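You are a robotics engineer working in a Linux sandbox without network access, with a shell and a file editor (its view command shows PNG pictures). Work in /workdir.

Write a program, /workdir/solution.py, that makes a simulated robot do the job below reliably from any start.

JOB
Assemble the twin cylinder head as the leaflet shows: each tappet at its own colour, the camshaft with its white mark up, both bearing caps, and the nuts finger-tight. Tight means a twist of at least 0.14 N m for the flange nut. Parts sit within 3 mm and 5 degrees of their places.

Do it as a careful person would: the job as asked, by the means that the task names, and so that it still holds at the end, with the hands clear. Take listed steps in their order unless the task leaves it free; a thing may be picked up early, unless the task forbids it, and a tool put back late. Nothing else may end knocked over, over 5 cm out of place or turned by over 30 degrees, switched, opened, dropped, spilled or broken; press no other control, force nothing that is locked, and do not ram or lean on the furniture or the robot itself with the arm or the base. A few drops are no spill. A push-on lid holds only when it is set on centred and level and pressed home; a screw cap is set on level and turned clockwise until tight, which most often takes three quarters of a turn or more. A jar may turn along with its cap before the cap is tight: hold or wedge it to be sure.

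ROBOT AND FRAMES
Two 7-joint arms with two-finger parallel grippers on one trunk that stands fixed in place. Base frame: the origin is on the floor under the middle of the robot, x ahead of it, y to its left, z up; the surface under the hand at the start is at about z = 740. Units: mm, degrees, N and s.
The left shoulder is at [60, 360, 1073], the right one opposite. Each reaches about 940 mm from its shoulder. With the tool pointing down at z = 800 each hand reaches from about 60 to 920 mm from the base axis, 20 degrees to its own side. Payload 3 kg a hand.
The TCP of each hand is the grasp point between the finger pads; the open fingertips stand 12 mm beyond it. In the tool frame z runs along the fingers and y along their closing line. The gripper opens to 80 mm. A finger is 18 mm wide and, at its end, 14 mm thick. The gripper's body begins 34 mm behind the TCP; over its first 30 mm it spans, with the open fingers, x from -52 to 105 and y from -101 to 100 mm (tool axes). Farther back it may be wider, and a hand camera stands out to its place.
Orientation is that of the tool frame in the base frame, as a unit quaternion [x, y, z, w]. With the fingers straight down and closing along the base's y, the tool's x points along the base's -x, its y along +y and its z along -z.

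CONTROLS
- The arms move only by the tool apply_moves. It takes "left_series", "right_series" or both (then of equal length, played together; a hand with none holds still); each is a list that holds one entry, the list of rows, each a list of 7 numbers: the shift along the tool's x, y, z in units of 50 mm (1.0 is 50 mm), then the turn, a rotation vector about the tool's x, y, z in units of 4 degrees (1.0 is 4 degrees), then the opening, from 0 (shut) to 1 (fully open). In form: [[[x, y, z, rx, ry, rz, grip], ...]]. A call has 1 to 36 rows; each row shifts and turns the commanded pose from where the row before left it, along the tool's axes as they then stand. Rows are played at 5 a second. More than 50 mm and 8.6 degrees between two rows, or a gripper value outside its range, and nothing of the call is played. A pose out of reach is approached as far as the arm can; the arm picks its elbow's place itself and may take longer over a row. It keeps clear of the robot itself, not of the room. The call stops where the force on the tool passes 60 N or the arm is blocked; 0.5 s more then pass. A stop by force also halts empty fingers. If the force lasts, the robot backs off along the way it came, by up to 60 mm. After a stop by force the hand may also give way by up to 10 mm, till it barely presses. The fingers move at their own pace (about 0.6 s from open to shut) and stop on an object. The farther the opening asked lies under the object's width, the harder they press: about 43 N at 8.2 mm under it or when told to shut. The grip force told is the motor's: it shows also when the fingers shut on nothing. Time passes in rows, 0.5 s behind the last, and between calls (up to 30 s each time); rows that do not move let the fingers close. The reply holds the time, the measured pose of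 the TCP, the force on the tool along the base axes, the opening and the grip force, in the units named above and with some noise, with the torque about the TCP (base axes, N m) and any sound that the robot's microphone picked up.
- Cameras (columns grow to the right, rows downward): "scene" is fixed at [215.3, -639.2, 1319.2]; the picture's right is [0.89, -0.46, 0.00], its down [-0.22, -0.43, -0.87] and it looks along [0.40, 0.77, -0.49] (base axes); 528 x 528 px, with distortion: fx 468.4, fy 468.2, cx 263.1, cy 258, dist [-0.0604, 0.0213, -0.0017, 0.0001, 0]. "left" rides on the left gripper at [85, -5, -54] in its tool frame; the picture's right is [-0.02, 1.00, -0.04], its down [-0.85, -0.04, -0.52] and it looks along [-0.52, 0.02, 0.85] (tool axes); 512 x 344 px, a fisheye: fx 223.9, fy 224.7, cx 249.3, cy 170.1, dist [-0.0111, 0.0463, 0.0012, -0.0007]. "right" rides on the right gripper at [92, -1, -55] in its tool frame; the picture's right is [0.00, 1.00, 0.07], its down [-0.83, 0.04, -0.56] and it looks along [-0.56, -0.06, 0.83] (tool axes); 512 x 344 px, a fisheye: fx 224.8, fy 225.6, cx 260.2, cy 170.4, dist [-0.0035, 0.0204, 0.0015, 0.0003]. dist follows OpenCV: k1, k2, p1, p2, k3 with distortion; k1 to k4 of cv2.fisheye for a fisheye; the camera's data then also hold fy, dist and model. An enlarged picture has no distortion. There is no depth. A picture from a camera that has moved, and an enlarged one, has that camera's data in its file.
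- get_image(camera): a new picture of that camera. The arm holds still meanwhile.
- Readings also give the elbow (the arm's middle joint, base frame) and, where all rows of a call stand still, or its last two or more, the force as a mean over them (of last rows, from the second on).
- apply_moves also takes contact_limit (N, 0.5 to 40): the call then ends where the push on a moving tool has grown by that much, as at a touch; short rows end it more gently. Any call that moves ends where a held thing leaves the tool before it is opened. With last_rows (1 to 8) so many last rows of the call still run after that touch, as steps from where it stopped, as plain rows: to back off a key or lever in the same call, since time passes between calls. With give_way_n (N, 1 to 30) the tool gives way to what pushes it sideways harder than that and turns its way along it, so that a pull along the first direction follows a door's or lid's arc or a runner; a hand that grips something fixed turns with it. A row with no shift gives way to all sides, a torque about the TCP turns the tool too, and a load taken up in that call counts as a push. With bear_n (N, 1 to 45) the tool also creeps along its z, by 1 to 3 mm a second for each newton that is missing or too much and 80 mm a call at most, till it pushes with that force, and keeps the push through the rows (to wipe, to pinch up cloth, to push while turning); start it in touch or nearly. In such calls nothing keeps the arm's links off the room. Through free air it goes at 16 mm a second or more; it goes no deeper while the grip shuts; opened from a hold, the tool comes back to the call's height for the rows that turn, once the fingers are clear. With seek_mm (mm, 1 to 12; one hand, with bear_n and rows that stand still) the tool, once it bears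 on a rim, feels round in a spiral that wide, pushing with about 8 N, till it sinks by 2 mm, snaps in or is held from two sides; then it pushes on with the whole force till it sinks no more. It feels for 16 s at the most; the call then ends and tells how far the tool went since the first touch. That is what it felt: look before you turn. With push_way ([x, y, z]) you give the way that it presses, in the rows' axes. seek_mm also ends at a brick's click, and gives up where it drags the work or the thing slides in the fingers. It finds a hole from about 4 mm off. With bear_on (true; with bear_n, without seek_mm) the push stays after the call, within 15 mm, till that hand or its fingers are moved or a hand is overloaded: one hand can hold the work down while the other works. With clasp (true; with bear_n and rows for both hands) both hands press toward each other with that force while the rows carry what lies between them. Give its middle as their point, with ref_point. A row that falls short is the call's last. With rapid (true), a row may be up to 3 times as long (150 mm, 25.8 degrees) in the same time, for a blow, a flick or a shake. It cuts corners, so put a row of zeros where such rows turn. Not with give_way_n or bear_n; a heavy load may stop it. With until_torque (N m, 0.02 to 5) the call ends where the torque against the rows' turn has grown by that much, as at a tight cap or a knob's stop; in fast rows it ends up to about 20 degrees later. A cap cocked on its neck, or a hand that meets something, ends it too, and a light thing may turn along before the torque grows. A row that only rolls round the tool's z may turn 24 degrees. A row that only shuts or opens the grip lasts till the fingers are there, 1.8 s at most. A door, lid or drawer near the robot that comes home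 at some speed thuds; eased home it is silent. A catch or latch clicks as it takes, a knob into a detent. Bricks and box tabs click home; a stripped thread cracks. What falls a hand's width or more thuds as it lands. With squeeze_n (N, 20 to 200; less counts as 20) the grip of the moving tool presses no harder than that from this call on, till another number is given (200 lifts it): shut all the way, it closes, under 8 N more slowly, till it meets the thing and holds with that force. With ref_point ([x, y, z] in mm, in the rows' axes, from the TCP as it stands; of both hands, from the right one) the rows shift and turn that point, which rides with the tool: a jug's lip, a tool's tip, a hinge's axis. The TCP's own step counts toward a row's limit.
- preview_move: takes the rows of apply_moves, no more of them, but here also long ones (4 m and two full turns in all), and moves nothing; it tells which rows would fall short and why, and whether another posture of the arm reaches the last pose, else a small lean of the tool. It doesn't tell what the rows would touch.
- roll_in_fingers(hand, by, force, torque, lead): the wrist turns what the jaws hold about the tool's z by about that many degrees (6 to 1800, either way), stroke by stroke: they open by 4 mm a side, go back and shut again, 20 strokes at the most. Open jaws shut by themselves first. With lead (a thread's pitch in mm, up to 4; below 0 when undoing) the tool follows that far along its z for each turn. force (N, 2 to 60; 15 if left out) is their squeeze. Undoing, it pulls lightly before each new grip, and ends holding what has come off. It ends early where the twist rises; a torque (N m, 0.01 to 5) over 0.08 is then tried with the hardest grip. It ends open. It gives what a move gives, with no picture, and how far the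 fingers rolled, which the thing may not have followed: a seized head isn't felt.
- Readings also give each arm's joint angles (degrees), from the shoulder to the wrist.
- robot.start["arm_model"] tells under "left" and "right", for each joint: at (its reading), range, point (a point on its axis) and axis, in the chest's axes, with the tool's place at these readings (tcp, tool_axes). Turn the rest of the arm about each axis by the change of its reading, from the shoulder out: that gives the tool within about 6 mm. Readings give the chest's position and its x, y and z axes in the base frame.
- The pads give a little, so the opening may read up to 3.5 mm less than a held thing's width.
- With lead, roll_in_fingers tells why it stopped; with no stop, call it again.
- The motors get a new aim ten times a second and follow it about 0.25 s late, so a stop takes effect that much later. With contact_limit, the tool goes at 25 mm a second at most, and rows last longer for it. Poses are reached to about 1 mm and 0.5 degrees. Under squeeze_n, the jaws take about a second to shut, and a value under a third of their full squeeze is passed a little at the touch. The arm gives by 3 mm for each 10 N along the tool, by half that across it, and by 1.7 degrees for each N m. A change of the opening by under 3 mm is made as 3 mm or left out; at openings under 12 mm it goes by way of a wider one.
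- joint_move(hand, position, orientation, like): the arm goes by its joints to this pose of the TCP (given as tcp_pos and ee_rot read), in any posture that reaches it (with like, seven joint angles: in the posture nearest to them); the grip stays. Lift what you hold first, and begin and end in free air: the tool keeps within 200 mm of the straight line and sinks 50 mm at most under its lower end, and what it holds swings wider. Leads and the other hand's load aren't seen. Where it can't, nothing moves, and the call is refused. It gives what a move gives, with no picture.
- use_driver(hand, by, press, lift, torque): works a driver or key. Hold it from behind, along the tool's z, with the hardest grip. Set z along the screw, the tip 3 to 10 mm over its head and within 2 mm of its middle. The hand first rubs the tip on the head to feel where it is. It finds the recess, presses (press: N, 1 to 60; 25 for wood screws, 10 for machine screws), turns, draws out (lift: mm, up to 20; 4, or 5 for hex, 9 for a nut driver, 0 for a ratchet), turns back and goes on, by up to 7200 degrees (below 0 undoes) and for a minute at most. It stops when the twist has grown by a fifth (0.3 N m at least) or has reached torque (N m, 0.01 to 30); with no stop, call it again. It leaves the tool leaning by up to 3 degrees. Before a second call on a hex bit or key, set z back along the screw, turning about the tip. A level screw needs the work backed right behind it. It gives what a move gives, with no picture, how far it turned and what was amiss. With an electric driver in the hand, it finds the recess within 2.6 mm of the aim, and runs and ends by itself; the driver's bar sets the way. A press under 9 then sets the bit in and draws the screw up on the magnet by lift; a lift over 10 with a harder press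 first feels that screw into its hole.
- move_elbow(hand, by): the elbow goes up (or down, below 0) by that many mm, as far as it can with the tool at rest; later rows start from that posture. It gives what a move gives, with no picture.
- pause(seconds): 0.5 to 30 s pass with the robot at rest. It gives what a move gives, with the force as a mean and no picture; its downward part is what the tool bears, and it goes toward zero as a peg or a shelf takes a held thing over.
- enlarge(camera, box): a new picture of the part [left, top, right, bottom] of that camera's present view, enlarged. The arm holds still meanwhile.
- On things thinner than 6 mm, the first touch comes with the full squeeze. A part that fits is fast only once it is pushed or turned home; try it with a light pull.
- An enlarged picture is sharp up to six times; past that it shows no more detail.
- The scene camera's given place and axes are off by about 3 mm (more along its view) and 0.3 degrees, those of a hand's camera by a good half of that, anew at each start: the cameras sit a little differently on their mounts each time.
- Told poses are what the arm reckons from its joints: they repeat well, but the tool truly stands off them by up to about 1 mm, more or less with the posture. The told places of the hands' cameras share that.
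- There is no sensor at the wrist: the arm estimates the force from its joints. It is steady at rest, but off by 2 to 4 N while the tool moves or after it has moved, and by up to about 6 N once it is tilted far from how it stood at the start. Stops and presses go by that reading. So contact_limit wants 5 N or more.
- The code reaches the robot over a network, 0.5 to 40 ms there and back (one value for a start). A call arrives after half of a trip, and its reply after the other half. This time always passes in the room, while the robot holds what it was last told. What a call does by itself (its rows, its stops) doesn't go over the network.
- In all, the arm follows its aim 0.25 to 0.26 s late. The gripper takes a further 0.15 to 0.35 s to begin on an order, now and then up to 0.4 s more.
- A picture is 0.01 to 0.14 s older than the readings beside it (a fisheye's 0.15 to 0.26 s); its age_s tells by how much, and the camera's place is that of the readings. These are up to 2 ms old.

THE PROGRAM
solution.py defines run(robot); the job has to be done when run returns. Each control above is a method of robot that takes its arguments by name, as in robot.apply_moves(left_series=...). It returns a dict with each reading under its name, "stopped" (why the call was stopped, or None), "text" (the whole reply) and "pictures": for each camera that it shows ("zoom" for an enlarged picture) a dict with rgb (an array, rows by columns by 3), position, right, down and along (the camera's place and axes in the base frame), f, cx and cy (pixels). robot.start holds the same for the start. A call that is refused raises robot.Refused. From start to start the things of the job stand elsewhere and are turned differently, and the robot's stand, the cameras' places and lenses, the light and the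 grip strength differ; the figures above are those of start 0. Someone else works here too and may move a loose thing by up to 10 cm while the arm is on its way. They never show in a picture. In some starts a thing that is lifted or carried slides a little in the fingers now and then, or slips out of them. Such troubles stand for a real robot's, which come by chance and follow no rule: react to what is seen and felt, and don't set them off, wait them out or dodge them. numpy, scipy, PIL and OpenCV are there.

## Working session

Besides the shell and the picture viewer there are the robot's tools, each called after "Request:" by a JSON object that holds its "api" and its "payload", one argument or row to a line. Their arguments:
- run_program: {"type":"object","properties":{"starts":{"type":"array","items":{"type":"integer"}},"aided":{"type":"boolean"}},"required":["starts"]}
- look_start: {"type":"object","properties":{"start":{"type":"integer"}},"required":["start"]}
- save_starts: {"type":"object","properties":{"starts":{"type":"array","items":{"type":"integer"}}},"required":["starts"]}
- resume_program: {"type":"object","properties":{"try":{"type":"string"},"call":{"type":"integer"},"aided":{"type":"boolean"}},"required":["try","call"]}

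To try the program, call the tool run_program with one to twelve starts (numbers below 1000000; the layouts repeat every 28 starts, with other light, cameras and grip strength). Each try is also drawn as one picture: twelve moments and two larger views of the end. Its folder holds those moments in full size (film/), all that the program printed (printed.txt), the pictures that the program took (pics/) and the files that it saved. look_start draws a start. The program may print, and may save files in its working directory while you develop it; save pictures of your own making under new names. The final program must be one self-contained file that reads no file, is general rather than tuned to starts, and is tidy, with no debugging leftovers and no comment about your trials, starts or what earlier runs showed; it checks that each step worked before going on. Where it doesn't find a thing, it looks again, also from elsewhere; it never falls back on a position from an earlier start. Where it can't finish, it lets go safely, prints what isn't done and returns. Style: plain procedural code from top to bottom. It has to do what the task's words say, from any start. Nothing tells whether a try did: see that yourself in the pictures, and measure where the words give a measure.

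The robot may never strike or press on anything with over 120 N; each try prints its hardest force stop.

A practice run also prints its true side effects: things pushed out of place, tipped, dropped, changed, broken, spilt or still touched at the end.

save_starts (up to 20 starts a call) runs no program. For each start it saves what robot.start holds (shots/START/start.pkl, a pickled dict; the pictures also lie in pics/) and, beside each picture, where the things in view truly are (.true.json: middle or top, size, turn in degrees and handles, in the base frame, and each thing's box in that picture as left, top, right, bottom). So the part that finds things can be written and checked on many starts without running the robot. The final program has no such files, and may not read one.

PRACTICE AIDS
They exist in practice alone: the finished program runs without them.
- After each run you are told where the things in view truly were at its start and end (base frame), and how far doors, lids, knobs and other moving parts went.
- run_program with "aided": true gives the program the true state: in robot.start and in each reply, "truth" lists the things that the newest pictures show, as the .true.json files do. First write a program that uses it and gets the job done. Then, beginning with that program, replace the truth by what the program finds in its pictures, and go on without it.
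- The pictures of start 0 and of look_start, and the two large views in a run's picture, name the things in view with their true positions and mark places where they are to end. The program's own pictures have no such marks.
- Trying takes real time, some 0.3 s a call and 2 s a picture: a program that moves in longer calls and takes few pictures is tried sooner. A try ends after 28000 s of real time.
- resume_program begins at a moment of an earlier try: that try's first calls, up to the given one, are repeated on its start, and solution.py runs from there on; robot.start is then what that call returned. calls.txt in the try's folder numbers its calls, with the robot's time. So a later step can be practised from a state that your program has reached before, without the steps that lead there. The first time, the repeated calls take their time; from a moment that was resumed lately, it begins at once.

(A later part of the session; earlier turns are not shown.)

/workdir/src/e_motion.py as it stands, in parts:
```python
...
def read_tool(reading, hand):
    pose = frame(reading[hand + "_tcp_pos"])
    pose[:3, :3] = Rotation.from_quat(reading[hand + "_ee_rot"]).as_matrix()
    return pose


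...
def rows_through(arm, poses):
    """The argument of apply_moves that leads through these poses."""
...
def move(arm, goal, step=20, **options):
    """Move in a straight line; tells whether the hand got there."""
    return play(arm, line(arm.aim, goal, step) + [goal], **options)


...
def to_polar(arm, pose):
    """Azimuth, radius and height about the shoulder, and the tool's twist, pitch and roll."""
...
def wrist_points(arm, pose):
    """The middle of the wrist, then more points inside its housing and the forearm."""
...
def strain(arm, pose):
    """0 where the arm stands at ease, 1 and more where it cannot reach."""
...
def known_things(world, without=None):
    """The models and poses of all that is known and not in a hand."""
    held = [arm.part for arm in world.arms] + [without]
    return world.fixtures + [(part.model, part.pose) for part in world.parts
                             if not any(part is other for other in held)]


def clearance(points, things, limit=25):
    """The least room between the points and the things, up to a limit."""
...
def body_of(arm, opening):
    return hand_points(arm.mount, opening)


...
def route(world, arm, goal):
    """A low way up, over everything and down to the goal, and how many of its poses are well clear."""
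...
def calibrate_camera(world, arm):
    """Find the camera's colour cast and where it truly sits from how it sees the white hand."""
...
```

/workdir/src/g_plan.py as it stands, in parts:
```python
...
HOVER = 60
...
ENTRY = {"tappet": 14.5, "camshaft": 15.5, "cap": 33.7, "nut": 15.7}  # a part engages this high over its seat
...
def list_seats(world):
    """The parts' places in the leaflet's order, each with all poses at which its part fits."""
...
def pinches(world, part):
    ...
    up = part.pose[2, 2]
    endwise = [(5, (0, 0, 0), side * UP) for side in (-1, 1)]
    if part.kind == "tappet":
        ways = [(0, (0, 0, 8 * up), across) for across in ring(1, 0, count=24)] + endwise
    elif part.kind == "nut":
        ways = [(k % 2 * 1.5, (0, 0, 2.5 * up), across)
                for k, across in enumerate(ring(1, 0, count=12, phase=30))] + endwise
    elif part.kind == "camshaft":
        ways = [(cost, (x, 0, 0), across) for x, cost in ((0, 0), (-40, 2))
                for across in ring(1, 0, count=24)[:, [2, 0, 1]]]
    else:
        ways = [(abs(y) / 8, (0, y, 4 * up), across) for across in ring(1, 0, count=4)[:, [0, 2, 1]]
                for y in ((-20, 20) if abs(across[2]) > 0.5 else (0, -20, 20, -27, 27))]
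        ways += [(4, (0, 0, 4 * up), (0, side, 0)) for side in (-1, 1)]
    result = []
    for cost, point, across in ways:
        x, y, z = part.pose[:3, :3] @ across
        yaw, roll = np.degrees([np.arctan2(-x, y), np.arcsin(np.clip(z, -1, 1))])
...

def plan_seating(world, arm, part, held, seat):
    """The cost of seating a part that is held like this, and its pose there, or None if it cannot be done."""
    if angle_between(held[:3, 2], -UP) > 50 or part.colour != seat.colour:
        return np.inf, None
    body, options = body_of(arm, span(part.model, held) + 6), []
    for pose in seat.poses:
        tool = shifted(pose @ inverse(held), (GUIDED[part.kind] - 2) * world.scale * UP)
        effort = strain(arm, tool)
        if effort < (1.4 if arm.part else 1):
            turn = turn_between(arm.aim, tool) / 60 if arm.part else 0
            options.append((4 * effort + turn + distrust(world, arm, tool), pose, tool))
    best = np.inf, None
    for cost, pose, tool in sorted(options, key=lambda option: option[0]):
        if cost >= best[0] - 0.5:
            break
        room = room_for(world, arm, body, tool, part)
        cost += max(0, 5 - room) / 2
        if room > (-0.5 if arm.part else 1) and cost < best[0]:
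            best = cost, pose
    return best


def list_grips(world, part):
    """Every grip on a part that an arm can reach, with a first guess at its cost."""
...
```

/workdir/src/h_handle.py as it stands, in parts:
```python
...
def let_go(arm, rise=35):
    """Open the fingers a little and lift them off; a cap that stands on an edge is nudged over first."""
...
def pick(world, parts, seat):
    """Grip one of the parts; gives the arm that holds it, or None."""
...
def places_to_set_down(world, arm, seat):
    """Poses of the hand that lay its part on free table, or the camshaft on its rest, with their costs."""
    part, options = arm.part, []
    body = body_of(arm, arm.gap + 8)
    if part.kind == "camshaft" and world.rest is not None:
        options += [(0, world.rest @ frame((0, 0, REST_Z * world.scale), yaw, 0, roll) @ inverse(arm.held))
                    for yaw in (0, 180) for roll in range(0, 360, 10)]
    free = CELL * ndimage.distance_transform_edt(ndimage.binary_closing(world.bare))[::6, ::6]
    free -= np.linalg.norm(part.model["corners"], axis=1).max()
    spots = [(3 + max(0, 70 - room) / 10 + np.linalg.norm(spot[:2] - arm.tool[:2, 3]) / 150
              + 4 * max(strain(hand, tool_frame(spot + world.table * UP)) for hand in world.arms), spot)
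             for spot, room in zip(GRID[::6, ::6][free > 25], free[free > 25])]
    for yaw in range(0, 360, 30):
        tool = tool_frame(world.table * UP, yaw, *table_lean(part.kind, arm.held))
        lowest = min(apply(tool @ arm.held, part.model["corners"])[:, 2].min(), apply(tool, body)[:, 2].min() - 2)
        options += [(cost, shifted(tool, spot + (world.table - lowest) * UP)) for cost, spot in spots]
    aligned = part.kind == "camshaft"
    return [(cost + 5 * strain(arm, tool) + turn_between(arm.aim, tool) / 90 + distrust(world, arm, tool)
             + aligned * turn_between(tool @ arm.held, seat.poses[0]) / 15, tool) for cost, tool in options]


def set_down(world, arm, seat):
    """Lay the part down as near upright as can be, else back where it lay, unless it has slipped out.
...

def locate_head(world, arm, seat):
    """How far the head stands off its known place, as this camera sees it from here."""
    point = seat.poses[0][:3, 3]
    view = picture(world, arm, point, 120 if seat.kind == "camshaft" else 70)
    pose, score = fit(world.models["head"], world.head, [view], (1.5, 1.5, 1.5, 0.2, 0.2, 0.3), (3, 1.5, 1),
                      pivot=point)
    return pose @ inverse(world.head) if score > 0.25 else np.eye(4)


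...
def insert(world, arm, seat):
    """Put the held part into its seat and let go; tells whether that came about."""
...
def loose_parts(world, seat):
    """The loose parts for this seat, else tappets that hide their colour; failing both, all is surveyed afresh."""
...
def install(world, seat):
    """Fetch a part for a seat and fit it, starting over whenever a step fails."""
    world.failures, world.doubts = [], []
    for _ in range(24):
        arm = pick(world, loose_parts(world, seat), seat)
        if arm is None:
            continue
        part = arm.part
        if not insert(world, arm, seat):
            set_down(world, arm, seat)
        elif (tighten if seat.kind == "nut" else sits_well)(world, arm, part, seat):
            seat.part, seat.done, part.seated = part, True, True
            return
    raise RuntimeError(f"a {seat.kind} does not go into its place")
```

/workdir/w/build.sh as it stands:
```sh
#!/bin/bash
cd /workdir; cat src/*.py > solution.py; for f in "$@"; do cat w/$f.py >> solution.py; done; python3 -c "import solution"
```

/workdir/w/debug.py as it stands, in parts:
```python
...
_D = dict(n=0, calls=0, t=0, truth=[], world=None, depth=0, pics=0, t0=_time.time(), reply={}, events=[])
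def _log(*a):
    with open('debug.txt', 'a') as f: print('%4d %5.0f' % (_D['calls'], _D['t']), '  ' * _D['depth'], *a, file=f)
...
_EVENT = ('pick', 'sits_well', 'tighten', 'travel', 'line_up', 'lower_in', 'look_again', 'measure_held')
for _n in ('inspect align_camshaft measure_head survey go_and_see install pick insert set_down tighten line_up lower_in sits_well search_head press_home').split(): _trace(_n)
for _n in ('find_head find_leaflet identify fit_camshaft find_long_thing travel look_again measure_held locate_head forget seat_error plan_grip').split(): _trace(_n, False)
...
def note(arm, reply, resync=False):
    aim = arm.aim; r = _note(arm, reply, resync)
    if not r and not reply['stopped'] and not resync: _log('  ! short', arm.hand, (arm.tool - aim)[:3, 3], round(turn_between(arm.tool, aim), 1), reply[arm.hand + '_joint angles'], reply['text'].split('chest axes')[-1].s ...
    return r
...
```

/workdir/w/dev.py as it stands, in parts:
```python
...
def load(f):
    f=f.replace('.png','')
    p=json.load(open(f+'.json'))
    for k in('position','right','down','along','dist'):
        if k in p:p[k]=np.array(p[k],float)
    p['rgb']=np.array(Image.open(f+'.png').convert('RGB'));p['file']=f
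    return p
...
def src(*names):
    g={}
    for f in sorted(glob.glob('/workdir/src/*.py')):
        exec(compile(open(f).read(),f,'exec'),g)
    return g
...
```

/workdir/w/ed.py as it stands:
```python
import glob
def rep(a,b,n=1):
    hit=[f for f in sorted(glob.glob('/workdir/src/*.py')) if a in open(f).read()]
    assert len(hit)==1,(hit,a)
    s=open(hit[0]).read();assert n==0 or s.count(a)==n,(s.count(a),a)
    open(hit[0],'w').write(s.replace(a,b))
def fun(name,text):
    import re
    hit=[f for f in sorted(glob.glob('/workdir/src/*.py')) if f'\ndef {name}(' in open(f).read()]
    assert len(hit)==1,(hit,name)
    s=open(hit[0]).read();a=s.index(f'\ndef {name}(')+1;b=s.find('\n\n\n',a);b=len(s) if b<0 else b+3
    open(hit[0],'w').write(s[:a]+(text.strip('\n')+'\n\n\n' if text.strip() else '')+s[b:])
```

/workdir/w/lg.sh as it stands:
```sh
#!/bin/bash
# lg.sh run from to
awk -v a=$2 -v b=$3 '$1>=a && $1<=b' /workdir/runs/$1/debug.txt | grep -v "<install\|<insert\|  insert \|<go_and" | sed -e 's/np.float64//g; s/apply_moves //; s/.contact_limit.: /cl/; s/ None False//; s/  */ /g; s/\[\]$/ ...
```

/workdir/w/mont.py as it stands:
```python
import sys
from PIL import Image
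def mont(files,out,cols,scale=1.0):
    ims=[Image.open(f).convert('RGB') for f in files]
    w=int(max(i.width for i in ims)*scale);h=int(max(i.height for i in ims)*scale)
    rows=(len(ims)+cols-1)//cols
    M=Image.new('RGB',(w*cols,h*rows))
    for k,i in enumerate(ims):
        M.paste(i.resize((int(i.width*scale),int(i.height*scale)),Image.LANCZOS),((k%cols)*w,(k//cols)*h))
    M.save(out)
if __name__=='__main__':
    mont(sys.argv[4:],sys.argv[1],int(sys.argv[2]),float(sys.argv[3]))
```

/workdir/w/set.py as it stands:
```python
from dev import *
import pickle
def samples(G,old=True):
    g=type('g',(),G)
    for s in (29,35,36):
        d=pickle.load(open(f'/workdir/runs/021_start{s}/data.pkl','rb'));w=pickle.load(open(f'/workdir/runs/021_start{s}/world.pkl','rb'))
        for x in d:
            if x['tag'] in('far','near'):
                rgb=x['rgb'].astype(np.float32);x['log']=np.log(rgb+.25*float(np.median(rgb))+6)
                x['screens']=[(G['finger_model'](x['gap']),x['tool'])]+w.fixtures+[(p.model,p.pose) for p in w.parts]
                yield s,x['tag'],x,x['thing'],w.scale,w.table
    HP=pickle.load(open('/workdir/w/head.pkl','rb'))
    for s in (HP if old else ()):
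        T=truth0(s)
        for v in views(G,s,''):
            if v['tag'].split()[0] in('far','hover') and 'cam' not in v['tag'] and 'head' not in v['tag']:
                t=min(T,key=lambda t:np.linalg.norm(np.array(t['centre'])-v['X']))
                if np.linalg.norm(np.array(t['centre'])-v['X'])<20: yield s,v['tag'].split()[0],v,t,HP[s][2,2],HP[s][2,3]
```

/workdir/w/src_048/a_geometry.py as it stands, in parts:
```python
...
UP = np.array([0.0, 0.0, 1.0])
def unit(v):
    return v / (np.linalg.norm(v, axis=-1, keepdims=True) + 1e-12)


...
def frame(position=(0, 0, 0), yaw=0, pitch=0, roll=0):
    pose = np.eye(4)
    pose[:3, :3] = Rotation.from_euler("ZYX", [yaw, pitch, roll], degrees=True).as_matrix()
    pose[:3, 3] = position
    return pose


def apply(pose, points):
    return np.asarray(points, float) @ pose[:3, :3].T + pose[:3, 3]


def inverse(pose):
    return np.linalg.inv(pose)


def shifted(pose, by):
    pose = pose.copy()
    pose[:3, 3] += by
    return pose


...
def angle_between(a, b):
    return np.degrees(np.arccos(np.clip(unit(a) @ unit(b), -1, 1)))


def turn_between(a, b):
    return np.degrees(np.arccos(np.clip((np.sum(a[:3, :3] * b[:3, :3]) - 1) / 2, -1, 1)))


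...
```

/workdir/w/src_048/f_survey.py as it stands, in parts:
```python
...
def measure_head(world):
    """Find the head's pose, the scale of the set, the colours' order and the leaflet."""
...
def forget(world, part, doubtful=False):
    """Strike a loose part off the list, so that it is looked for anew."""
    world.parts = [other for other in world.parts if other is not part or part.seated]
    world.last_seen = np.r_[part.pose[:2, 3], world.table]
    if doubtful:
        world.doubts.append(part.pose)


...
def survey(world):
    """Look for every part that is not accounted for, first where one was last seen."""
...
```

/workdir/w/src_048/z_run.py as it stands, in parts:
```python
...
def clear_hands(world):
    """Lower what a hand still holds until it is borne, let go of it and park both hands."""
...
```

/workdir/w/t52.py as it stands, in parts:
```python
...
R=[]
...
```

```bash
cd /workdir; w/lg.sh 049_start230 183 198 230; rm -f w/m.png; python3 w/mont.py w/m.png 3 0.8 runs/049_start230/o019[34].jpg runs/049_start225/o008[23].jpg runs/049_start227/o018[89].jpg; w/lg.sh 049_start225 76 90 200;  w/lg.sh 049_start227 180 192 200
```

```text
 183 332 plan_grip ({camshaft P([ 462.6 -289.6 771.8] y-121.1 t0.3) False None}) seat -> right P([ 462.5 -289.6 773.8] y58.9 t179.7) w30.9 c-0.8 
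 184 334 travel right P([ 462.2 -289.4 833.8] y58.9 t179.7) -> True 
 186 339 shut 20.5 50.0
 188 339 refit camshaft 0.64 (([0.26,0.01,-0.15]),([-0.09,-0.16,0.15]))
 188 339 measure_held right -> True 
 188 339 <pick -> right [2.0s]
 188 339 line_up right seat
 190 342 * {} [502.6, -306.4, 843.9] F [0.9, 0.3, -2.8] gap 0.0 ['stopped in row 9 (right hand): the held thing left the tool; the commanded pose is now the measured one']
 190 342 travel right P([ 616. -383.3 885.3] y59.0 t179.7) -> False 
 190 342 measure_held right -> False 
 190 342 <line_up -> None 
 190 342 set_down right seat
 190 342 forget {camshaft P([ 502.7 -306.2 841.9] y-121.1 t0.2) False None} -> None 
 190 342 <set_down -> None 
 190 342 survey 
 190 342 go_and_see [ 502.7 -306.25 1158.6 ] [ 502.7 -306.25 738.6 ]
 192 347 travel right P([ 560.3 -306.9 1075.3] y-0.0 t156.0) -> True 
 193 347 find_long_thing [ 537.98 -310.27 766.6 ] 70 -> (P([ 530.6 -333.7 766.5] y-119.6 t0.0),0.35) [1.0s]
 194 347 fit_camshaft P([ 530.6 -333.7 766.5] y-119.6 t0.0) -> (P([ 532.2 -331.5 758.1] y60.2 t135.4),0.49) [4.6s]
 194 347 <survey -> None [6.0s]
 194 347 pick ({camshaft P([ 532.2 -331.5 758.1] y60.2 t135.4) False None}) seat
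 194 347 forget {camshaft P([ 532.2 -331.5 758.1] y60.2 t135.4) False None} doubtful=True -> None 
 194 347 plan_grip ({camshaft P([ 532.2 -331.5 758.1] y60.2 t135.4) False None}) seat -> None [2.0s]
 194 347 <pick -> None [2.0s]
 194 347 survey 
 194 347 go_and_see [ 532.17 -331.53 1158.6 ] [ 532.17 -331.53 738.6 ]
 196 356 travel right P([ 589.8 -332.2 1075.3] y-0.0 t156.0) -> True 
 197 356 find_long_thing [ 538.78 -311.46 766.6 ] 70 -> (P([ 530.9 -333.4 766.3] y-119.6 t0.0),0.34) [1.0s]
 198 356 fit_camshaft P([ 530.9 -333.4 766.3] y-119.6 t0.0) -> (P([ 531.5 -331. 757.8] y60.2 t135.4),0.51) [4.6s]
 198 356 <survey -> None [6.0s]
 198 356 pick ({camshaft P([ 531.5 -331. 757.8] y60.2 t135.4) False None}) seat
 198 356 forget {camshaft P([ 531.5 -331. 757.8] y60.2 t135.4) False None} doubtful=True -> None 
 198 356 plan_grip ({camshaft P([ 531.5 -331. 757.8] y60.2 t135.4) False None}) seat -> None [2.0s]
 198 356 <pick -> None [2.0s]
 198 356 survey 
 198 356 go_and_see [ 531.49 -330.99 1158.6 ] [ 531.49 -330.99 738.6 ]
 76 132 refit tappet 0.77 (([-0.1,0.05,-3.8]),([-0.87,-0.6,-0.03]))
 76 132 seat_error left {tappet P([680. 192. 826.9] y-78.9 t0.2) False red} seat -> (-1.80,1.06) 
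 76 132 <sits_well -> True 
 76 132 install seat[687.7 152.2 824.4]
 76 132 pick ({tappet P([672.4 396.6 747.3] y-0.0 t0.1) False yellow}) seat
 77 132 plan_grip ({tappet P([672.4 396.6 747.3] y-0.0 t0.1) False yellow}) seat -> left P([672.3 396.6 760.3] y-75.0 t179.9) w39.7 c-1.1 
 78 136 travel left P([672.2 396.6 820.3] y-75.0 t179.9) -> True 
 79 136 identify [672.36 396.62 734.35] 10 -> (tappet,P([672.8 397.4 745.8] y1.0 t0.2)) 
 79 136 refit tappet 0.84 (([0.06,-0.16,-0.25]),([-0.03,-0.,0.06]))
 79 136 look_again left {tappet P([672.4 396.6 747.3] y-0.0 t0.1) False yellow} -> True [1.3s]
 80 136 plan_grip ({tappet P([672.9 397.2 745.6] y1.0 t0.1) False yellow}) seat -> left P([672.9 397.2 758.6] y-74.0 t179.9) w39.7 c-1.2 
 81 138 travel left P([673. 397.3 818.6] y-74.0 t179.9) -> True 
 83 144 shut 0.0 32.5
 83 144 measure_held left -> False 
 83 144 measure_held left -> False 
 85 148 <pick -> None [2.0s]
 85 148 pick ({tappet P([672.9 397.2 745.6] y1.0 t0.1) False yellow}) seat
 86 148 plan_grip ({tappet P([672.9 397.2 745.6] y1.0 t0.1) False yellow}) seat -> left P([672.9 397.2 758.6] y-44.0 t179.9) w39.8 c-0.8 
 87 151 travel left P([672.9 397.3 818.6] y-44.0 t179.9) -> True 
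 88 151 identify [672.87 397.23 732.57] 10 -> None 
 88 151 refit tappet 0.00 None
 88 151 forget {tappet P([672.9 397.2 745.6] y1.0 t0.1) False yellow} doubtful=True -> None 
 88 151 look_again left {tappet P([672.9 397.2 745.6] y1.0 t0.1) False yellow} -> False 
 88 151 <pick -> None 
 88 151 survey 
 88 151 go_and_see [ 672.87 397.23 1154.2 ] [672.87 397.23 734.2 ]
 90 155 travel left P([ 689.2 341.9 1075.4] y-80.0 t156.0) -> True 
 180 302 identify [696.28 -43.95 746.89] 10 -> (cap,P([696.4 -42.1 755.1] y105.9 t0.3)) 
 180 302 refit cap 0.72 (([0.1,0.01,-0.08]),([-0.1,-0.06,0.01]))
 180 302 look_again left {cap P([696.3 -43.9 755.3] y105.9 t0.4) False None} -> True [1.2s]
 181 302 plan_grip ({cap P([696.5 -42.1 755. ] y105.9 t0.4) False None}) seat -> left P([677.1 -47.6 765.9] y15.9 t168.0) w28.6 c5.1 
 182 305 travel left P([677. -47.3 825.9] y15.9 t168.0) -> True 
 184 310 shut 17.9 63.8
 185 310 refit cap 0.43 (([-0.76,0.13,1.37]),([-0.03,0.59,0.22]))
 185 310 measure_held left -> True 
 185 310 <pick -> left [2.9s]
 185 310 line_up left seat
 187 316 travel left P([709.5 64.4 917.9] y0.1 t167.3) -> True 
 188 316 refit cap 0.40 None
 188 316 measure_held left -> False 
 189 316 refit cap 0.39 None
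 189 316 measure_held left -> False 
 189 316 <line_up -> None 
 189 316 set_down left seat
 191 322 travel left P([ 550. -140. 800.9] y-90.0 t167.3) -> True 
 192 326 * {cl8} [550.1, -139.7, 766.9] F [1.1, 0.7, 0.6] gap 17.9 Traceback (most recent call last):
  File "/workdir/w/mont.py", line 12, in <module>
    mont(sys.argv[4:],sys.argv[1],int(sys.argv[2]),float(sys.argv[3]))
    ~~~~^^^^^^^^^^^^^^^^^^^^^^^^^^^^^^^^^^^^^^^^^^^^^^^^^^^^^^^^^^^^^^
  File "/workdir/w/mont.py", line 4, in mont
    ims=[Image.open(f).convert('RGB') for f in files]
         ~~~~~~~~~~^^^
    fp = builtins.open(filename, "rb")
FileNotFoundError: [Errno 2] No such file or directory: 'runs/049_start225/o008[23].jpg'
```

View /workdir/w/m.png

```text
The path /workdir/w/m.png does not exist. Please provide a valid path.
```

```bash
cd /workdir; rm -f w/m.png; python3 w/mont.py w/m.png 3 0.9 runs/049_start230/o0194.jpg runs/049_start227/o018[58].jpg; cat > w/t53.py <<'E'
from set import *
G=src(); globals().update(G)
w=pickle.load(open('runs/049_start230/world.pkl','rb')); w.failures=[]
for a in w.arms: a.part=None
seat=w.seats[4]; m=w.models['camshaft']
for roll in (135,-135):
  pose=frame((532,-331.3,758),60.2,0,roll)
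  part=SimpleNamespace(kind='camshaft',model=m,pose=pose,seated=False,colour=None); w.parts=[p for p in w.parts if p.kind!='camshaft']+[part]
  print((apply(inverse(w.head),pose[:3,3])/w.scale).round(), w.scale)
  things=known_things(w,part); gs=list_grips(w,part); print(len(gs))
  def room(g):
    pts=apply(g.tool,body_of(g.arm,g.opening));return min(clearance(pts,things,5),pts[:,2].min()-w.table,clearance(wrist_points(g.arm,g.tool),things,70)-62,wrist_points(g.arm,g.tool)[:,2].min()-62-w.table)
  for g in sorted(gs,key=lambda g:-room(g))[:4]:
    B=body_of(g.arm,g.opening);pts=apply(g.tool,B);r=room(g);idx=np.arange(len(B))
    while len(idx)>1:
        h=idx[:len(idx)//2];idx=h if min(clearance(pts[h],things,5),pts[h,2].min()-w.table)<=r+1e-6 else idx[len(idx)//2:]
    print('%.1f'%r,to_polar(g.arm,g.tool)[4:].round(),'hand',B[idx[0]].round(),'head',(apply(inverse(w.head),pts[idx[0]])/w.scale).round())
E
python3 w/t53.py; grep -n "_Z\b.*=\|_X.*=" src/b_models.py | head; grep -h "slipped" runs/0[2-4]*/printed.txt | sort | uniq -c; grep -l "camshaft has slipped" runs/*/printed.txt
```

```text
[ -1. -98.  19.] 1.0042027840293124
805
-2.9 [-0. 30.] hand [-22.  66. -34.] head [ 20. -59.  86.]
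-2.9 [ -0. -30.] hand [ 16. -66. -34.] head [ 15. -59.  86.]
-2.9 [ -0. -30.] hand [-22. -66. -34.] head [ 16. -59.  86.]
-3.0 [-12. -30.] hand [  6. -66. -34.] head [ 55. -58.  85.]
[ -1. -98.  19.] 1.0042027840293124
805
-2.9 [-0. 30.] hand [-22.  66. -34.] head [ 20. -59.  86.]
-2.9 [ -0. -30.] hand [ 16. -66. -34.] head [ 15. -59.  86.]
-2.9 [ -0. -30.] hand [-22. -66. -34.] head [ 16. -59.  86.]
-3.0 [-12. -30.] hand [  6. -66. -34.] head [ 55. -58.  85.]
6:BORE_X = (-60, -20, 20, 60)
7:SADDLE_X, STUD_Y = 95, 28
8:PLATE_Z, FLOOR_Z, RIM_Z, BORE_Z, SADDLE_Z, STUD_Z = 6, 77, 89.1, 92, 116.7, 150.4
9:TAPPET_HEIGHT, CAP_HEIGHT, NUT_HEIGHT, REST_Z = 26, 18, 14, 32
148:        plain.append(lathe([(20, FLOOR_Z), (20, BORE_Z)], x, count=16))
151:                          (x + 11, -61, RIM_Z)], UP, 2.5, closed=False)
      1 A camshaft has slipped out of the fingers.
      3 A cap has slipped out of the fingers.
      8 A nut has slipped out of the fingers.
     20 A tappet has slipped out of the fingers.
runs/049_start230/printed.txt
```

View /workdir/w/m.png

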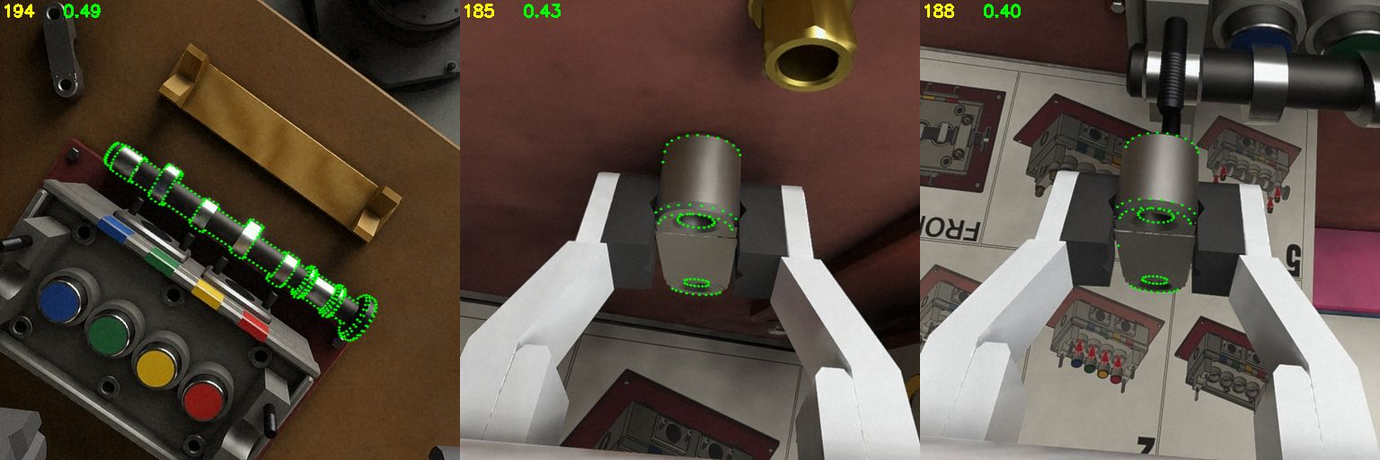

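```bash
cd /workdir; cat w/x9.py; cat w/x4.py; grep -n "camshaft" -A12 runs/049_start224/debug.txt | grep " F " | head -5 | cut -c1-200
```

```text
def _attach(robot, run):
    world = _pickle.load(open(f'/workdir/runs/{run}/world.pkl', 'rb')); _D['world'] = world
    r = robot.pause(seconds=0.5)
    for a in world.arms: a.robot = robot; note(a, r, True); a.opening = a.gap
    return world
def _run(robot):
    world = _attach(robot, '043_start16')
    seat = world.seats[7]; nut = min(world.parts, key=lambda p: distance(p.pose, seat.poses[0]))
    print(tighten(world, world.arms[1], nut, seat))
    print(tighten(world, stand_over_nut(world, nut), nut, seat, True))
    clear_hands(world)


def _drop_on_head(world, seat, rng):
    arm = None
    while arm is None: arm = pick(world, loose_parts(world, seat), seat)
    part = arm.part
    P = plan_seating(world, arm, part, arm.held, seat)[1]
    if P is None: return set_down(world, arm, seat)
    goal = P @ inverse(arm.held)
    way, _ = route(world, arm, shifted(goal, (ENTRY[seat.kind] + 12) * UP))
    over = [i for i, p in enumerate(way) if (abs(apply(inverse(world.head), p[:3, 3])[:2]) < (140, 80)).all() and distance(at_height(p, 0), at_height(goal, 0)) > 8]
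    k = rng.choice(over); play(arm, way[:k + 1] + [way[k]])
    arm.part = None; set_fingers(arm, arm.gap + 6); arm.robot.pause(seconds=2); forget(world, part); _log('FORCED DROP', part.kind)
    move(arm, shifted(arm.aim, 30 * UP))
_install = install
def install(world, seat):
    rng = _D.setdefault('rng', np.random.default_rng(int(world.head[0, 3] * 100)))
    if rng.random() < dict(tappet=.45, camshaft=0, cap=.3, nut=.2)[seat.kind]: _drop_on_head(world, seat, rng)
    _install(world, seat)
    if seat is world.seats[6]:
        s = world.seats[4]; arm = pick(world, [s.part], s)
        if arm:
            pose = arm.tool @ arm.held; move(arm, pose @ frame(roll=rng.choice([-12, 8])) @ inverse(pose) @ arm.aim, 1, contact_limit=20); let_go(arm); _log('FORCED ROLL')
```

```bash
cd /workdir; cp -r src w/src_049; python3 - <<'E'
import sys; sys.path.insert(0,'w')
from ed import *
rep('''        ways = [(cost, (x, 0, 0), across) for x, cost in ((0, 0), (-40, 2))
''','''        ways = [(cost, (x, 0, 0), across) for x, cost in ((0, 0), (-40, 2), (-135, 50), (101, 50))
''')
rep('''def plan_seating(world''','''def by_the_end(held):
    """Whether this grip is too far from the part's middle to carry it."""
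    return np.linalg.norm(held[:3, 3]) > 80


def plan_seating(world''')
rep('''    if angle_between(held[:3, 2], -UP) > 50 or part.colour != seat.colour:''',
'''    if angle_between(held[:3, 2], -UP) > 50 or by_the_end(held) or part.colour != seat.colour:''')
rep('''def locate_head(world''','''def drag_clear(world, arm):
    """Pull the camshaft by its end out from beside the head, so that its middle can be gripped."""
    part, across = arm.part, unit(arm.aim[:3, 1] * (1, 1, 0))
    away = across * np.sign(across @ (part.pose - world.head)[:3, 3])
    move(arm, shifted(arm.aim, 50 * away + 4 * UP), 4, contact_limit=12)
    let_go(arm, HOVER)
    forget(world, part)


def locate_head(world''')
rep('''        if not insert(world, arm, seat):
            set_down''','''        if by_the_end(arm.held):
            drag_clear(world, arm)
        elif not insert(world, arm, seat):
            set_down''')
E
cat > w/x9.py <<'E'


def _attach(robot, run):
    world = _pickle.load(open(f'/workdir/runs/{run}/world.pkl', 'rb')); _D['world'] = world
    r = robot.pause(seconds=0.5)
    for a in world.arms: a.robot = robot; note(a, r, True); a.opening = a.gap
    for v in world.bare_head:
        rgb = v['rgb'].astype(np.float32); v['log'] = np.log(rgb + .25 * float(np.median(rgb)) + 6)
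    return world
def _run(robot):
    world = _attach(robot, '049_start230')
    install(world, world.seats[4])
    clear_hands(world)
E
sed -i "s/search_head press_home'/search_head press_home drag_clear'/" w/debug.py; w/build.sh debug x9; sed -n '/^def make_view/,/^$/p' src/c_vision.py
```

```text
def make_view(shot, gains=1.0):
    """A picture with its camera's pose and its log colours; screens are the known things that may hide others."""
    view = {key: shot[key] for key in ("f", "cx", "cy")}
    view["fy"] = shot.get("fy", shot["f"])
    view["fisheye"] = shot["dist"] if shot.get("model") == "fisheye" else None
    view["pose"] = np.eye(4)
    view["pose"][:3] = np.transpose([shot[key] for key in ("right", "down", "along", "position")])
    rgb = np.minimum(np.multiply(shot["rgb"], gains), 255).astype(np.float32)
    view["rgb"] = rgb.astype(np.uint8)
    view["log"] = np.log(rgb + 0.25 * float(np.median(rgb)) + 6)
    view["screens"] = []
    return view
```

Request:
{"api": "resume_program", "payload": {
  "try": "049_start230",
  "call": 190
}}

```text
start 230: the program ran to its end; ended at 1067 s after 314 calls; force stops 0; side effects: none; picture: runs/050_start230/film.png
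truly, at the start (base frame, mm): red tappet middle [780.0, -272.0, 752.0], turned 90.0 degrees; yellow tappet middle [569.0, -9.0, 752.0], turned 68.0 degrees; green tappet middle [791.0, -195.0, 752.0], turned 70.0 degrees; blue tappet middle [644.0, -62.0, 752.0], turned -143.0 degrees; camshaft middle [469.0, -277.0, 772.0], turned -121.0 degrees; bearing cap middle [398.0, -475.0, 748.0], turned -78.0 degrees; bearing cap middle [469.0, -644.0, 748.0], turned -102.0 degrees; flange nut middle [297.0, -478.0, 746.0], turned -70.0 degrees; flange nut middle [291.0, -588.0, 746.0], turned -98.0 degrees; flange nut middle [544.0, -589.0, 746.0], turned 43.0 degrees; flange nut middle [469.0, -605.0, 746.0], turned -55.0 degrees
truly, at the end (base frame, mm): red tappet middle [647.0, -331.0, 830.0], turned 79.0 degrees; yellow tappet middle [626.0, -365.0, 830.0], turned 65.0 degrees; green tappet middle [606.0, -399.0, 830.0], turned 69.0 degrees; blue tappet middle [585.0, -433.0, 830.0], turned -59.0 degrees; camshaft middle [624.0, -370.0, 857.0], turned -121.0 degrees; bearing cap middle [398.0, -475.0, 748.0], turned -78.0 degrees; bearing cap middle [469.0, -644.0, 748.0], turned -102.0 degrees; flange nut middle [297.0, -478.0, 746.0], turned -70.0 degrees; flange nut middle [291.0, -588.0, 746.0], turned -98.0 degrees; flange nut middle [544.0, -589.0, 746.0], turned 43.0 degrees; flange nut middle [469.0, -605.0, 746.0], turned -55.0 degrees
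A camshaft was laid down for a new grip.
A camshaft was laid down for a new grip.
A camshaft was laid down for a new grip.
A camshaft was laid down for a new grip.
A camshaft was laid down for a new grip.
real 762 cpu 216 pick@142 pick@150 pick@181 line_up@191 line_up@212 line_up@233 line_up@256 line_up@277
```

```bash
cd /workdir; grep "plan_grip\|drag\|shut\|\* \|fit_camshaft\|<pick" runs/050_start230/debug.txt | sed 's/  */ /g; s/False None//; s/; the commanded.*//' | cut -c1-200 | head -90
```

```text
 1 344 * pause {'seconds': 0.5} [502.3, -306.4, 844.0] F [0.9, 0.2, -2.6] gap 0.0 []
 5 347 fit_camshaft P([ 530.7 -333.6 766.2] y-119.6 t0.0) -> (P([ 531.6 -331.2 758.2] y60.2 t144.2),0.51) [4.9s]
 6 347 plan_grip ({camshaft P([ 531.6 -331.2 758.2] y60.2 t144.2) }) seat -> right P([ 600.6 -208.4 762.2] y60.4 t130.4) w51.8 c104.7 [4.4s]
 10 362 plan_grip ({camshaft P([ 532. -330.4 759.3] y60.5 t144.7) }) seat -> right P([ 601. -207.5 764.4] y60.3 t130.3) w51.8 c103.0 [4.0s]
 13 374 shut 41.6 50.0
 15 374 <pick -> right [10.0s]
 15 374 drag_clear right
 16 379 * apply_moves {'contact_limit': 12} [561.7, -185.1, 767.5] F [2.6, 2.6, 1.3] gap 41.6 ["stopped in row 18 (right hand): the force on the tool changed by as much as was asked
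 18 383 <drag_clear -> None 
 22 387 fit_camshaft P([ 505.1 -318. 766.2] y-117.2 t0.0) -> (P([ 506.4 -315.6 756.2] y66.3 t108.2),0.54) [4.7s]
 23 387 plan_grip ({camshaft P([ 506.4 -315.6 756.2] y66.3 t108.2) }) seat -> right P([ 570.9 -190.4 763.6] y62.6 t130.9) w52.2 c91.8 [5.0s]
 27 402 plan_grip ({camshaft P([ 506.7 -315.2 757.6] y67.0 t108.7) }) seat -> right P([ 570.9 -189.8 765.6] y62.7 t130.9) w52.2 c90.9 [4.9s]
 31 415 shut 41.4 50.2
 33 415 <pick -> right [11.3s]
 33 415 drag_clear right
 34 418 * apply_moves {'contact_limit': 12} [561.1, -184.6, 765.7] F [3.9, -0.3, -0.1] gap 41.4 ["stopped in row 8 (right hand): the force on the tool changed by as much as was asked
 36 422 <drag_clear -> None 
 40 426 fit_camshaft P([ 497.6 -313.9 766.2] y-115.6 t0.0) -> (P([ 498.6 -311.6 756.4] y67.1 t112.9),0.55) [4.8s]
 42 440 plan_grip ({camshaft P([ 498.6 -311.6 756.4] y67.1 t112.9) }) seat -> left P([ 557.9 -188.9 763.1] y-116.2 t165.7) w52.2 c92.0 [4.5s]
 47 450 plan_grip ({camshaft P([ 500. -310.4 758.2] y67.6 t113.7) }) seat -> left P([ 558.7 -187.4 765.2] y-116.0 t165.2) w52.2 c89.4 [4.5s]
 50 462 shut 41.4 49.9
 52 462 <pick -> left [10.4s]
 52 462 drag_clear left
 53 464 * apply_moves {'contact_limit': 12} [558.6, -187.0, 765.1] F [1.3, -1.1, -1.7] gap 41.4 ["stopped in row 5 (left hand): the force on the tool changed by as much as was asked
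 55 468 <drag_clear -> None 
 61 481 fit_camshaft P([ 497.8 -314. 766.2] y-115.7 t0.0) -> (P([ 498.9 -311.6 756.5] y66.7 t113.1),0.56) [4.5s]
 63 494 plan_grip ({camshaft P([ 498.9 -311.6 756.5] y66.7 t113.1) }) seat -> left P([ 558.2 -188.9 762.8] y-116.2 t165.6) w52.2 c92.0 [3.8s]
 68 503 plan_grip ({camshaft P([ 499.8 -310.3 757.7] y67.5 t113.9) }) seat -> left P([ 558.7 -187.4 764.7] y-116.0 t165.1) w52.2 c89.4 [3.8s]
 72 515 shut 41.4 49.9
 74 515 <pick -> left [9.1s]
 74 515 drag_clear left
 75 517 * apply_moves {'contact_limit': 12} [558.7, -186.8, 763.8] F [0.4, -0.5, -2.4] gap 41.4 ["stopped in row 5 (left hand): the force on the tool changed by as much as was asked
 77 522 <drag_clear -> None 
 83 534 fit_camshaft P([ 498.6 -313.9 766.1] y-115.5 t0.0) -> (P([ 499.4 -311.6 756.7] y66.6 t113.6),0.56) [4.6s]
 85 548 plan_grip ({camshaft P([ 499.4 -311.6 756.7] y66.6 t113.6) }) seat -> left P([ 558.4 -188.7 762.7] y-116.0 t165.2) w52.2 c92.0 [4.0s]
 90 557 plan_grip ({camshaft P([ 500.6 -309.9 757.8] y67.6 t114.3) }) seat -> left P([ 559. -186.8 764.8] y-115.9 t164.9) w52.2 c89.4 [3.9s]
 94 569 shut 41.4 50.2
 96 569 <pick -> left [9.4s]
 96 569 drag_clear left
 97 571 * apply_moves {'contact_limit': 12} [558.4, -186.9, 764.7] F [1.9, -0.6, -3.1] gap 41.4 ["stopped in row 5 (left hand): the force on the tool changed by as much as was asked
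 99 576 <drag_clear -> None 
 105 588 fit_camshaft P([ 499.7 -314.1 766.1] y-115.2 t0.0) -> (P([ 500.4 -311.9 756.6] y67.2 t113.9),0.55) [4.8s]
 107 603 plan_grip ({camshaft P([ 500.4 -311.9 756.6] y67.2 t113.9) }) seat -> left P([ 558.1 -188.4 762.7] y-115.5 t165.1) w52.2 c92.0 [4.6s]
 112 612 plan_grip ({camshaft P([ 501.3 -310.4 757.6] y68.1 t114.5) }) seat -> left P([ 558.5 -186.7 764.6] y-115.3 t164.7) w52.2 c89.4 [3.4s]
 115 622 shut 41.4 50.0
 117 622 <pick -> left [9.5s]
 117 622 drag_clear left
 118 624 * apply_moves {'contact_limit': 12} [558.6, -186.2, 764.1] F [2.0, -1.4, -1.5] gap 41.4 ["stopped in row 5 (left hand): the force on the tool changed by as much as was asked
 120 629 <drag_clear -> None 
 126 642 fit_camshaft P([ 500.8 -314.3 766.1] y-114.4 t0.0) -> (P([ 501.5 -312.2 756.6] y68.0 t112.7),0.55) [4.7s]
 128 655 plan_grip ({camshaft P([ 501.5 -312.2 756.6] y68.0 t112.7) }) seat -> left P([ 558. -188.2 762.8] y-114.9 t165.8) w52.2 c91.9 [4.4s]
 135 676 plan_grip ({camshaft P([ 502.7 -310.8 757.6] y68.8 t113.7) }) seat -> right P([ 500.2 -314.1 761.9] y64.8 t156.3) w25.3 c48.7 [2.1s]
 139 681 plan_grip ({camshaft P([ 502.4 -311.1 757.7] y68.3 t114.1) }) seat -> right P([ 501.4 -309.8 763.9] y64.4 t153.3) w25.3 c46.2 [1.9s]
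 141 689 * apply_moves {'contact_limit': 9} [498.7, -308.2, 770.4] F [0.1, -1.0, 2.9] gap 25.1 ["stopped in row 12 (right hand): the force on the tool changed by as much as was asked
 142 691 <pick -> None [10.2s]
 143 691 plan_grip ({camshaft P([ 502.4 -311.1 757.7] y68.3 t114.1) }) seat -> right P([ 501.4 -309.8 763.9] y64.4 t153.3) w25.3 c49.0 [2.1s]
 147 695 plan_grip ({camshaft P([ 502.4 -310.7 757.7] y68.3 t114.3) }) seat -> right P([ 501.4 -309.4 764. ] y64.4 t153.1) w25.3 c49.1 [1.9s]
 149 702 * apply_moves {'contact_limit': 9} [499.1, -308.0, 771.0] F [-2.9, 1.8, 1.7] gap 25.1 ["stopped in row 12 (right hand): the force on the tool changed by as much as was asked
 150 705 <pick -> None [4.8s]
 152 712 plan_grip ({camshaft P([ 502.4 -310.7 757.7] y68.3 t114.3) }) seat -> left P([ 501.4 -309.4 764. ] y-115.6 t153.1) w25.3 c53.6 [2.7s]
 157 722 plan_grip ({camshaft P([ 501.9 -310.6 757.4] y68.5 t114.4) }) seat -> left P([ 557.8 -187.1 762.5] y-114.7 t170.6) w52.2 c89.3 [3.7s]
 160 735 shut 41.6 50.1
 162 735 <pick -> left [7.9s]
 162 735 drag_clear left
 163 737 * apply_moves {'contact_limit': 12} [558.1, -186.9, 762.2] F [3.0, -2.4, -0.6] gap 41.6 ["stopped in row 5 (left hand): the force on the tool changed by as much as was asked
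 165 741 <drag_clear -> None 
 171 755 fit_camshaft P([ 502.1 -314.6 766. ] y-113.7 t0.0) -> (P([ 502.8 -312.1 756.3] y69.0 t112.9),0.54) [4.7s]
 173 769 plan_grip ({camshaft P([ 502.8 -312.1 756.3] y69.0 t112.9) }) seat -> left P([ 557.4 -188.1 761.2] y-114.0 t172.1) w52.2 c91.9 [4.2s]
 178 778 plan_grip ({camshaft P([ 503.8 -310.8 757.5] y69.6 t113.4) }) seat -> left P([ 503.1 -310.4 762.3] y-114.4 t156.6) w25.3 c49.4 [2.0s]
 180 787 * apply_moves {'contact_limit': 9} [500.3, -309.0, 768.3] F [3.3, -4.1, -4.1] gap 25.3 ["stopped in row 12 (left hand): the force on the tool changed by as much as was asked
 181 790 <pick -> None [7.1s]
 182 790 plan_grip ({camshaft P([ 503.8 -310.8 757.5] y69.6 t113.4) }) seat -> left P([ 503.1 -310.4 762.3] y-114.4 t156.6) w25.3 c49.2 [2.1s]
 186 793 plan_grip ({camshaft P([ 503.4 -311. 757.2] y69.3 t113.8) }) seat -> left P([ 502.7 -310.7 762. ] y-114.3 t156.2) w25.3 c49.2 [1.8s]
 189 802 shut 20.5 49.8
 191 802 <pick -> left [5.3s]
 194 809 * apply_moves {'contact_limit': 8} [459.2, -290.4, 776.1] F [1.3, -0.8, -6.3] gap 20.5 []
 202 827 fit_camshaft P([ 460.4 -292.9 770.4] y-121.0 t0.0) -> (P([ 460.4 -292.6 770.6] y57.1 t98.3),0.57) [4.9s]
 203 827 plan_grip ({camshaft P([ 460.4 -292.6 770.6] y57.1 t98.3) }) seat -> right P([ 459.6 -291.3 773.9] y59.2 t153.9) w30.9 c32.4 [2.9s]
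 207 840 plan_grip ({camshaft P([ 461.5 -291.4 771.6] y59.3 t98.8) }) seat -> right P([ 460.7 -290. 774.9] y59.0 t153.5) w30.9 c31.2 [2.7s]
 210 850 shut 20.7 49.8
 212 850 <pick -> right [7.1s]
 215 857 * apply_moves {'contact_limit': 8} [460.7, -290.2, 775.8] F [1.8, -2.6, -0.8] gap 20.7 []
 221 865 fit_camshaft P([ 460.5 -292.6 770.2] y-120.9 t0.0) -> (P([ 460.6 -292.3 770.3] y-119.7 t80.4),0.58) [4.8s]
 223 878 plan_grip ({camshaft P([ 460.6 -292.3 770.3] y-119.7 t80.4) }) seat -> left P([ 480.7 -257.5 772. ] y-120.9 t159.6) w30.9 c29.4 [3.4s]
 228 888 plan_grip ({camshaft P([ 461.3 -291. 771.6] y-120.2 t81.9) }) seat -> left P([ 481.2 -256.1 773.4] y-120.7 t158.1) w30.9 c26.5 [2.3s]
 231 897 shut 20.5 50.1
 233 897 <pick -> left [7.3s]
 236 903 * apply_moves {'contact_limit': 8} [481.2, -256.7, 773.5] F [2.2, -1.9, -3.1] gap 20.5 []
 244 921 fit_camshaft P([ 460.2 -293.1 770.3] y-120.9 t0.0) -> (P([ 460.5 -292.8 770.6] y-120.9 t69.2),0.57) [5.0s]
 246 935 plan_grip ({camshaft P([ 460.5 -292.8 770.6] y-120.9 t69.2) }) seat -> left P([ 459.8 -292.4 772.4] y-120.9 t155.8) w30.9 c25.5 [4.0s]
```

```bash
cd /workdir; w/lg.sh 050_start230 186 300 200 | grep -v "preview\|find_long\|forget\|survey\|look_again\|line_up\|520. "  | sed 's/False None//' | grep -A4 "shut\|seat_error\|lower_in" | grep -v "measure_held\|^--"; grep -c preview runs/050_start230/debug.txt
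```

```text
 189 802 shut 20.5 49.8
 191 802 refit camshaft 0.67 (([0.53,1.04,0.28]),([0.54,0.53,-1.13]))
 191 802 <pick -> left [5.3s]
 191 802 set_down left seat
 210 850 shut 20.7 49.8
 212 850 refit camshaft 0.60 (([0.01,-0.19,0.08]),([2.24,0.18,-1.94]))
 212 850 <pick -> right [7.1s]
 212 850 set_down right seat
 231 897 shut 20.5 50.1
 233 897 refit camshaft 0.64 (([0.04,-0.32,0.07]),([-0.21,0.08,0.74]))
 233 897 <pick -> left [7.3s]
 233 897 set_down left seat
 254 955 shut 20.5 50.2
 256 955 refit camshaft 0.64 (([-0.58,-0.17,-0.38]),([-0.88,0.05,1.64]))
 256 955 <pick -> left [8.6s]
 256 955 set_down left seat
 275 1004 shut 20.5 50.0
 277 1004 refit camshaft 0.64 (([0.49,0.22,-0.39]),([-0.4,0.,0.54]))
 277 1004 <pick -> right [8.3s]
 277 1004 set_down right seat
 294 1037 shut 20.7 50.1
 296 1037 refit camshaft 0.64 (([0.55,0.05,0.05]),([0.37,-0.17,-0.36]))
 296 1037 <pick -> right [3.0s]
 298 1044 travel right P([ 619.3 -382.6 887.4] y59.0 t142.1) -> True 
0
```

```bash
cd /workdir; awk '$1>=186' runs/050_start230/debug.txt | sed 's/  */ /g; s/False None//; s/; the commanded.*//' | grep "set_down [lr]\|forget\|contact_limit': 8\|fit_cam\|seat_error" -B1 | grep "travel\|forget\|fit_cam\|seat_err" | cut -c1-170;  python3 - <<'E'
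import sys; sys.path.insert(0,'/workdir/w')
from set import *
G=src(); globals().update(G)
J=[eval(l) for l in open('runs/050_start230/joints.txt')]
for j in J:
    if j[0] in (189,194,210,215,231,236,254,259,275,280,294): 
        T=read_tool({'l_tcp_pos':j[5],'l_ee_rot':j[6]},'l'); print(j[0],j[2],T[:3,3],np.degrees(np.arcsin(T[:3,2]@frame(yaw=-121)[:3,:3]))[:2])
E
```

```text
 193 805 travel left P([ 459.1 -290.2 809.7] y-121.4 t158.6) -> True 
 196 814 forget {camshaft P([ 460.7 -290.8 771.8] y58.9 t110.2) } -> None 
 202 827 fit_camshaft P([ 460.4 -292.9 770.4] y-121.0 t0.0) -> (P([ 460.4 -292.6 770.6] y57.1 t98.3),0.57) [4.9s]
 214 853 travel right P([ 460.6 -290.1 809. ] y59.1 t168.0) -> True 
 217 861 forget {camshaft P([ 460.7 -290.8 772.2] y-122.8 t80.2) } -> None 
 221 865 fit_camshaft P([ 460.5 -292.6 770.2] y-120.9 t0.0) -> (P([ 460.6 -292.3 770.3] y-119.7 t80.4),0.58) [4.8s]
 235 900 travel left P([ 481.3 -256.2 807.3] y-121.0 t170.5) -> True 
 238 908 forget {camshaft P([ 460.5 -291.2 771.8] y-120.4 t70.2) } -> None 
 244 921 fit_camshaft P([ 460.2 -293.1 770.3] y-120.9 t0.0) -> (P([ 460.5 -292.8 770.6] y-120.9 t69.2),0.57) [5.0s]
 258 958 travel left P([ 460.1 -290.4 807.2] y-121.2 t156.7) -> True 
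 261 966 forget {camshaft P([ 460.7 -290.5 771.4] y-120.4 t70.2) } -> None 
 267 980 fit_camshaft P([ 460.8 -292.2 770.2] y-120.9 t0.0) -> (P([ 461. -292. 770.5] y-120.8 t68.0),0.57) [4.3s]
 279 1008 travel right P([ 481.7 -255.9 807.5] y59.2 t175.7) -> True 
 282 1016 forget {camshaft P([ 461.4 -290.8 771.8] y-121.1 t40.3) } -> None 
 286 1020 fit_camshaft P([ 460.5 -292.5 770.3] y-120.9 t0.0) -> (P([ 460.6 -292. 770.6] y-120.9 t39.0),0.56) [2.7s]
 313 1060 fit_camshaft P([ 616.1 -382.6 857. ] y-121.1 t0.0) -> (P([ 615.9 -383.4 856.2] y-120.9 t0.3),0.53) [2.7s]
 313 1060 seat_error right {camshaft P([ 616.4 -382.5 857.3] y-120.9 t0.1) } seat -> (-0.33,0.59) [3.1s]
189 left [ 503.1 -311.3  761.5] [-2.85 23.55]
194 left [ 459.2 -290.4  776.1] [ 1.89 21.48]
210 right [ 460.3 -290.1  774.8] [11.92 23.59]
215 right [ 460.7 -290.2  775.8] [11.54  2.42]
231 left [ 481.1 -256.   773.2] [ 0.06 22.2 ]
236 left [ 481.2 -256.7  773.5] [0.44 9.64]
254 left [ 460.  -291.4  773.6] [ 0.03 25.61]
259 left [ 460.2 -290.3  773.2] [ 0.17 23.51]
275 right [ 481.8 -255.7  773.5] [-0.24 24.26]
280 right [ 482.5 -256.   773.9] [-0.24 -3.94]
294 right [ 461.7 -288.9  776.1] [23.86  7.94]
```

```bash
cd /workdir; python3 - <<'E'
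import sys; sys.path.insert(0,'w')
from ed import *
rep('''        ways = [(cost, (x, 0, 0), across) for x, cost in ((0, 0), (-40, 2), (-135, 50), (101, 50))
''','''        ends = [(x, 30 + abs(apply(inverse(world.head) @ part.pose, (x, 0, 0))[1]) / 2) for x in (-135, 101)]
        ways = [(cost, (x, 0, 0), across) for x, cost in [(0, 0), (-40, 2)] + ends
''')
rep('''        options += [(0, world.rest @ frame(''','''        options += [(-20, world.rest @ frame(''')
rep('''             + aligned * turn_between(tool @ arm.held, seat.poses[0]) / 15, tool) for cost, tool in options]''',
'''             + aligned * turn_between(tool @ arm.held, seat.poses[0]) / 3, tool)
            for cost, tool in options if strain(arm, tool) < 1]''')
E
cat > w/x5.py <<'E'


def _drop(world, seat, rng):
    for _ in range(8):
        arm = pick(world, loose_parts(world, seat), seat)
        if arm is None: continue
        part = arm.part
        P = plan_seating(world, arm, part, arm.held, seat)[1]
        if P is not None: break
        set_down(world, arm, seat)
    goal = P @ inverse(arm.held)
    way, _ = route(world, arm, shifted(goal, (ENTRY[seat.kind] + 12) * UP))
    k = rng.integers(4, len(way) - 3)
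    rows = rows_through(arm, way[:k + 3]); R = rows[arm.hand + '_series'][0]
    for r in R[k:]: r[6] = 0.5
    note(arm, arm.robot.apply_moves(**rows), True); arm.opening = 40.0
    part.pose = arm.tool @ arm.held
    arm.part = None; arm.robot.pause(seconds=2); forget(world, part); _log('FORCED DROP', part.kind, apply(inverse(world.head), arm.tool[:3, 3]))
def _assemble(world):
    for arm in world.arms: calibrate_camera(world, arm)
    measure_head(world); world.seats = list_seats(world); survey(world)
    rng = np.random.default_rng(int(world.head[0, 3] * 100))
    for seat in world.seats[:4]: install(world, seat)
    seat = world.seats[4]
    for n in range(3):
        _drop(world, seat, rng); install(world, seat); print('OK', n, _D['calls'])
        if n == 2: break
        seat.part.seated = False; arm = pick(world, [seat.part], seat); set_down(world, arm, seat); world.failures = []
_print = print
def print(*a, **k):
    if 'file' not in k and ('laid down' in str(a) or 'Not fitted' in str(a)): return
    _print(*a, **k)
E
w/build.sh debug x5
```

```text
(no output)
```

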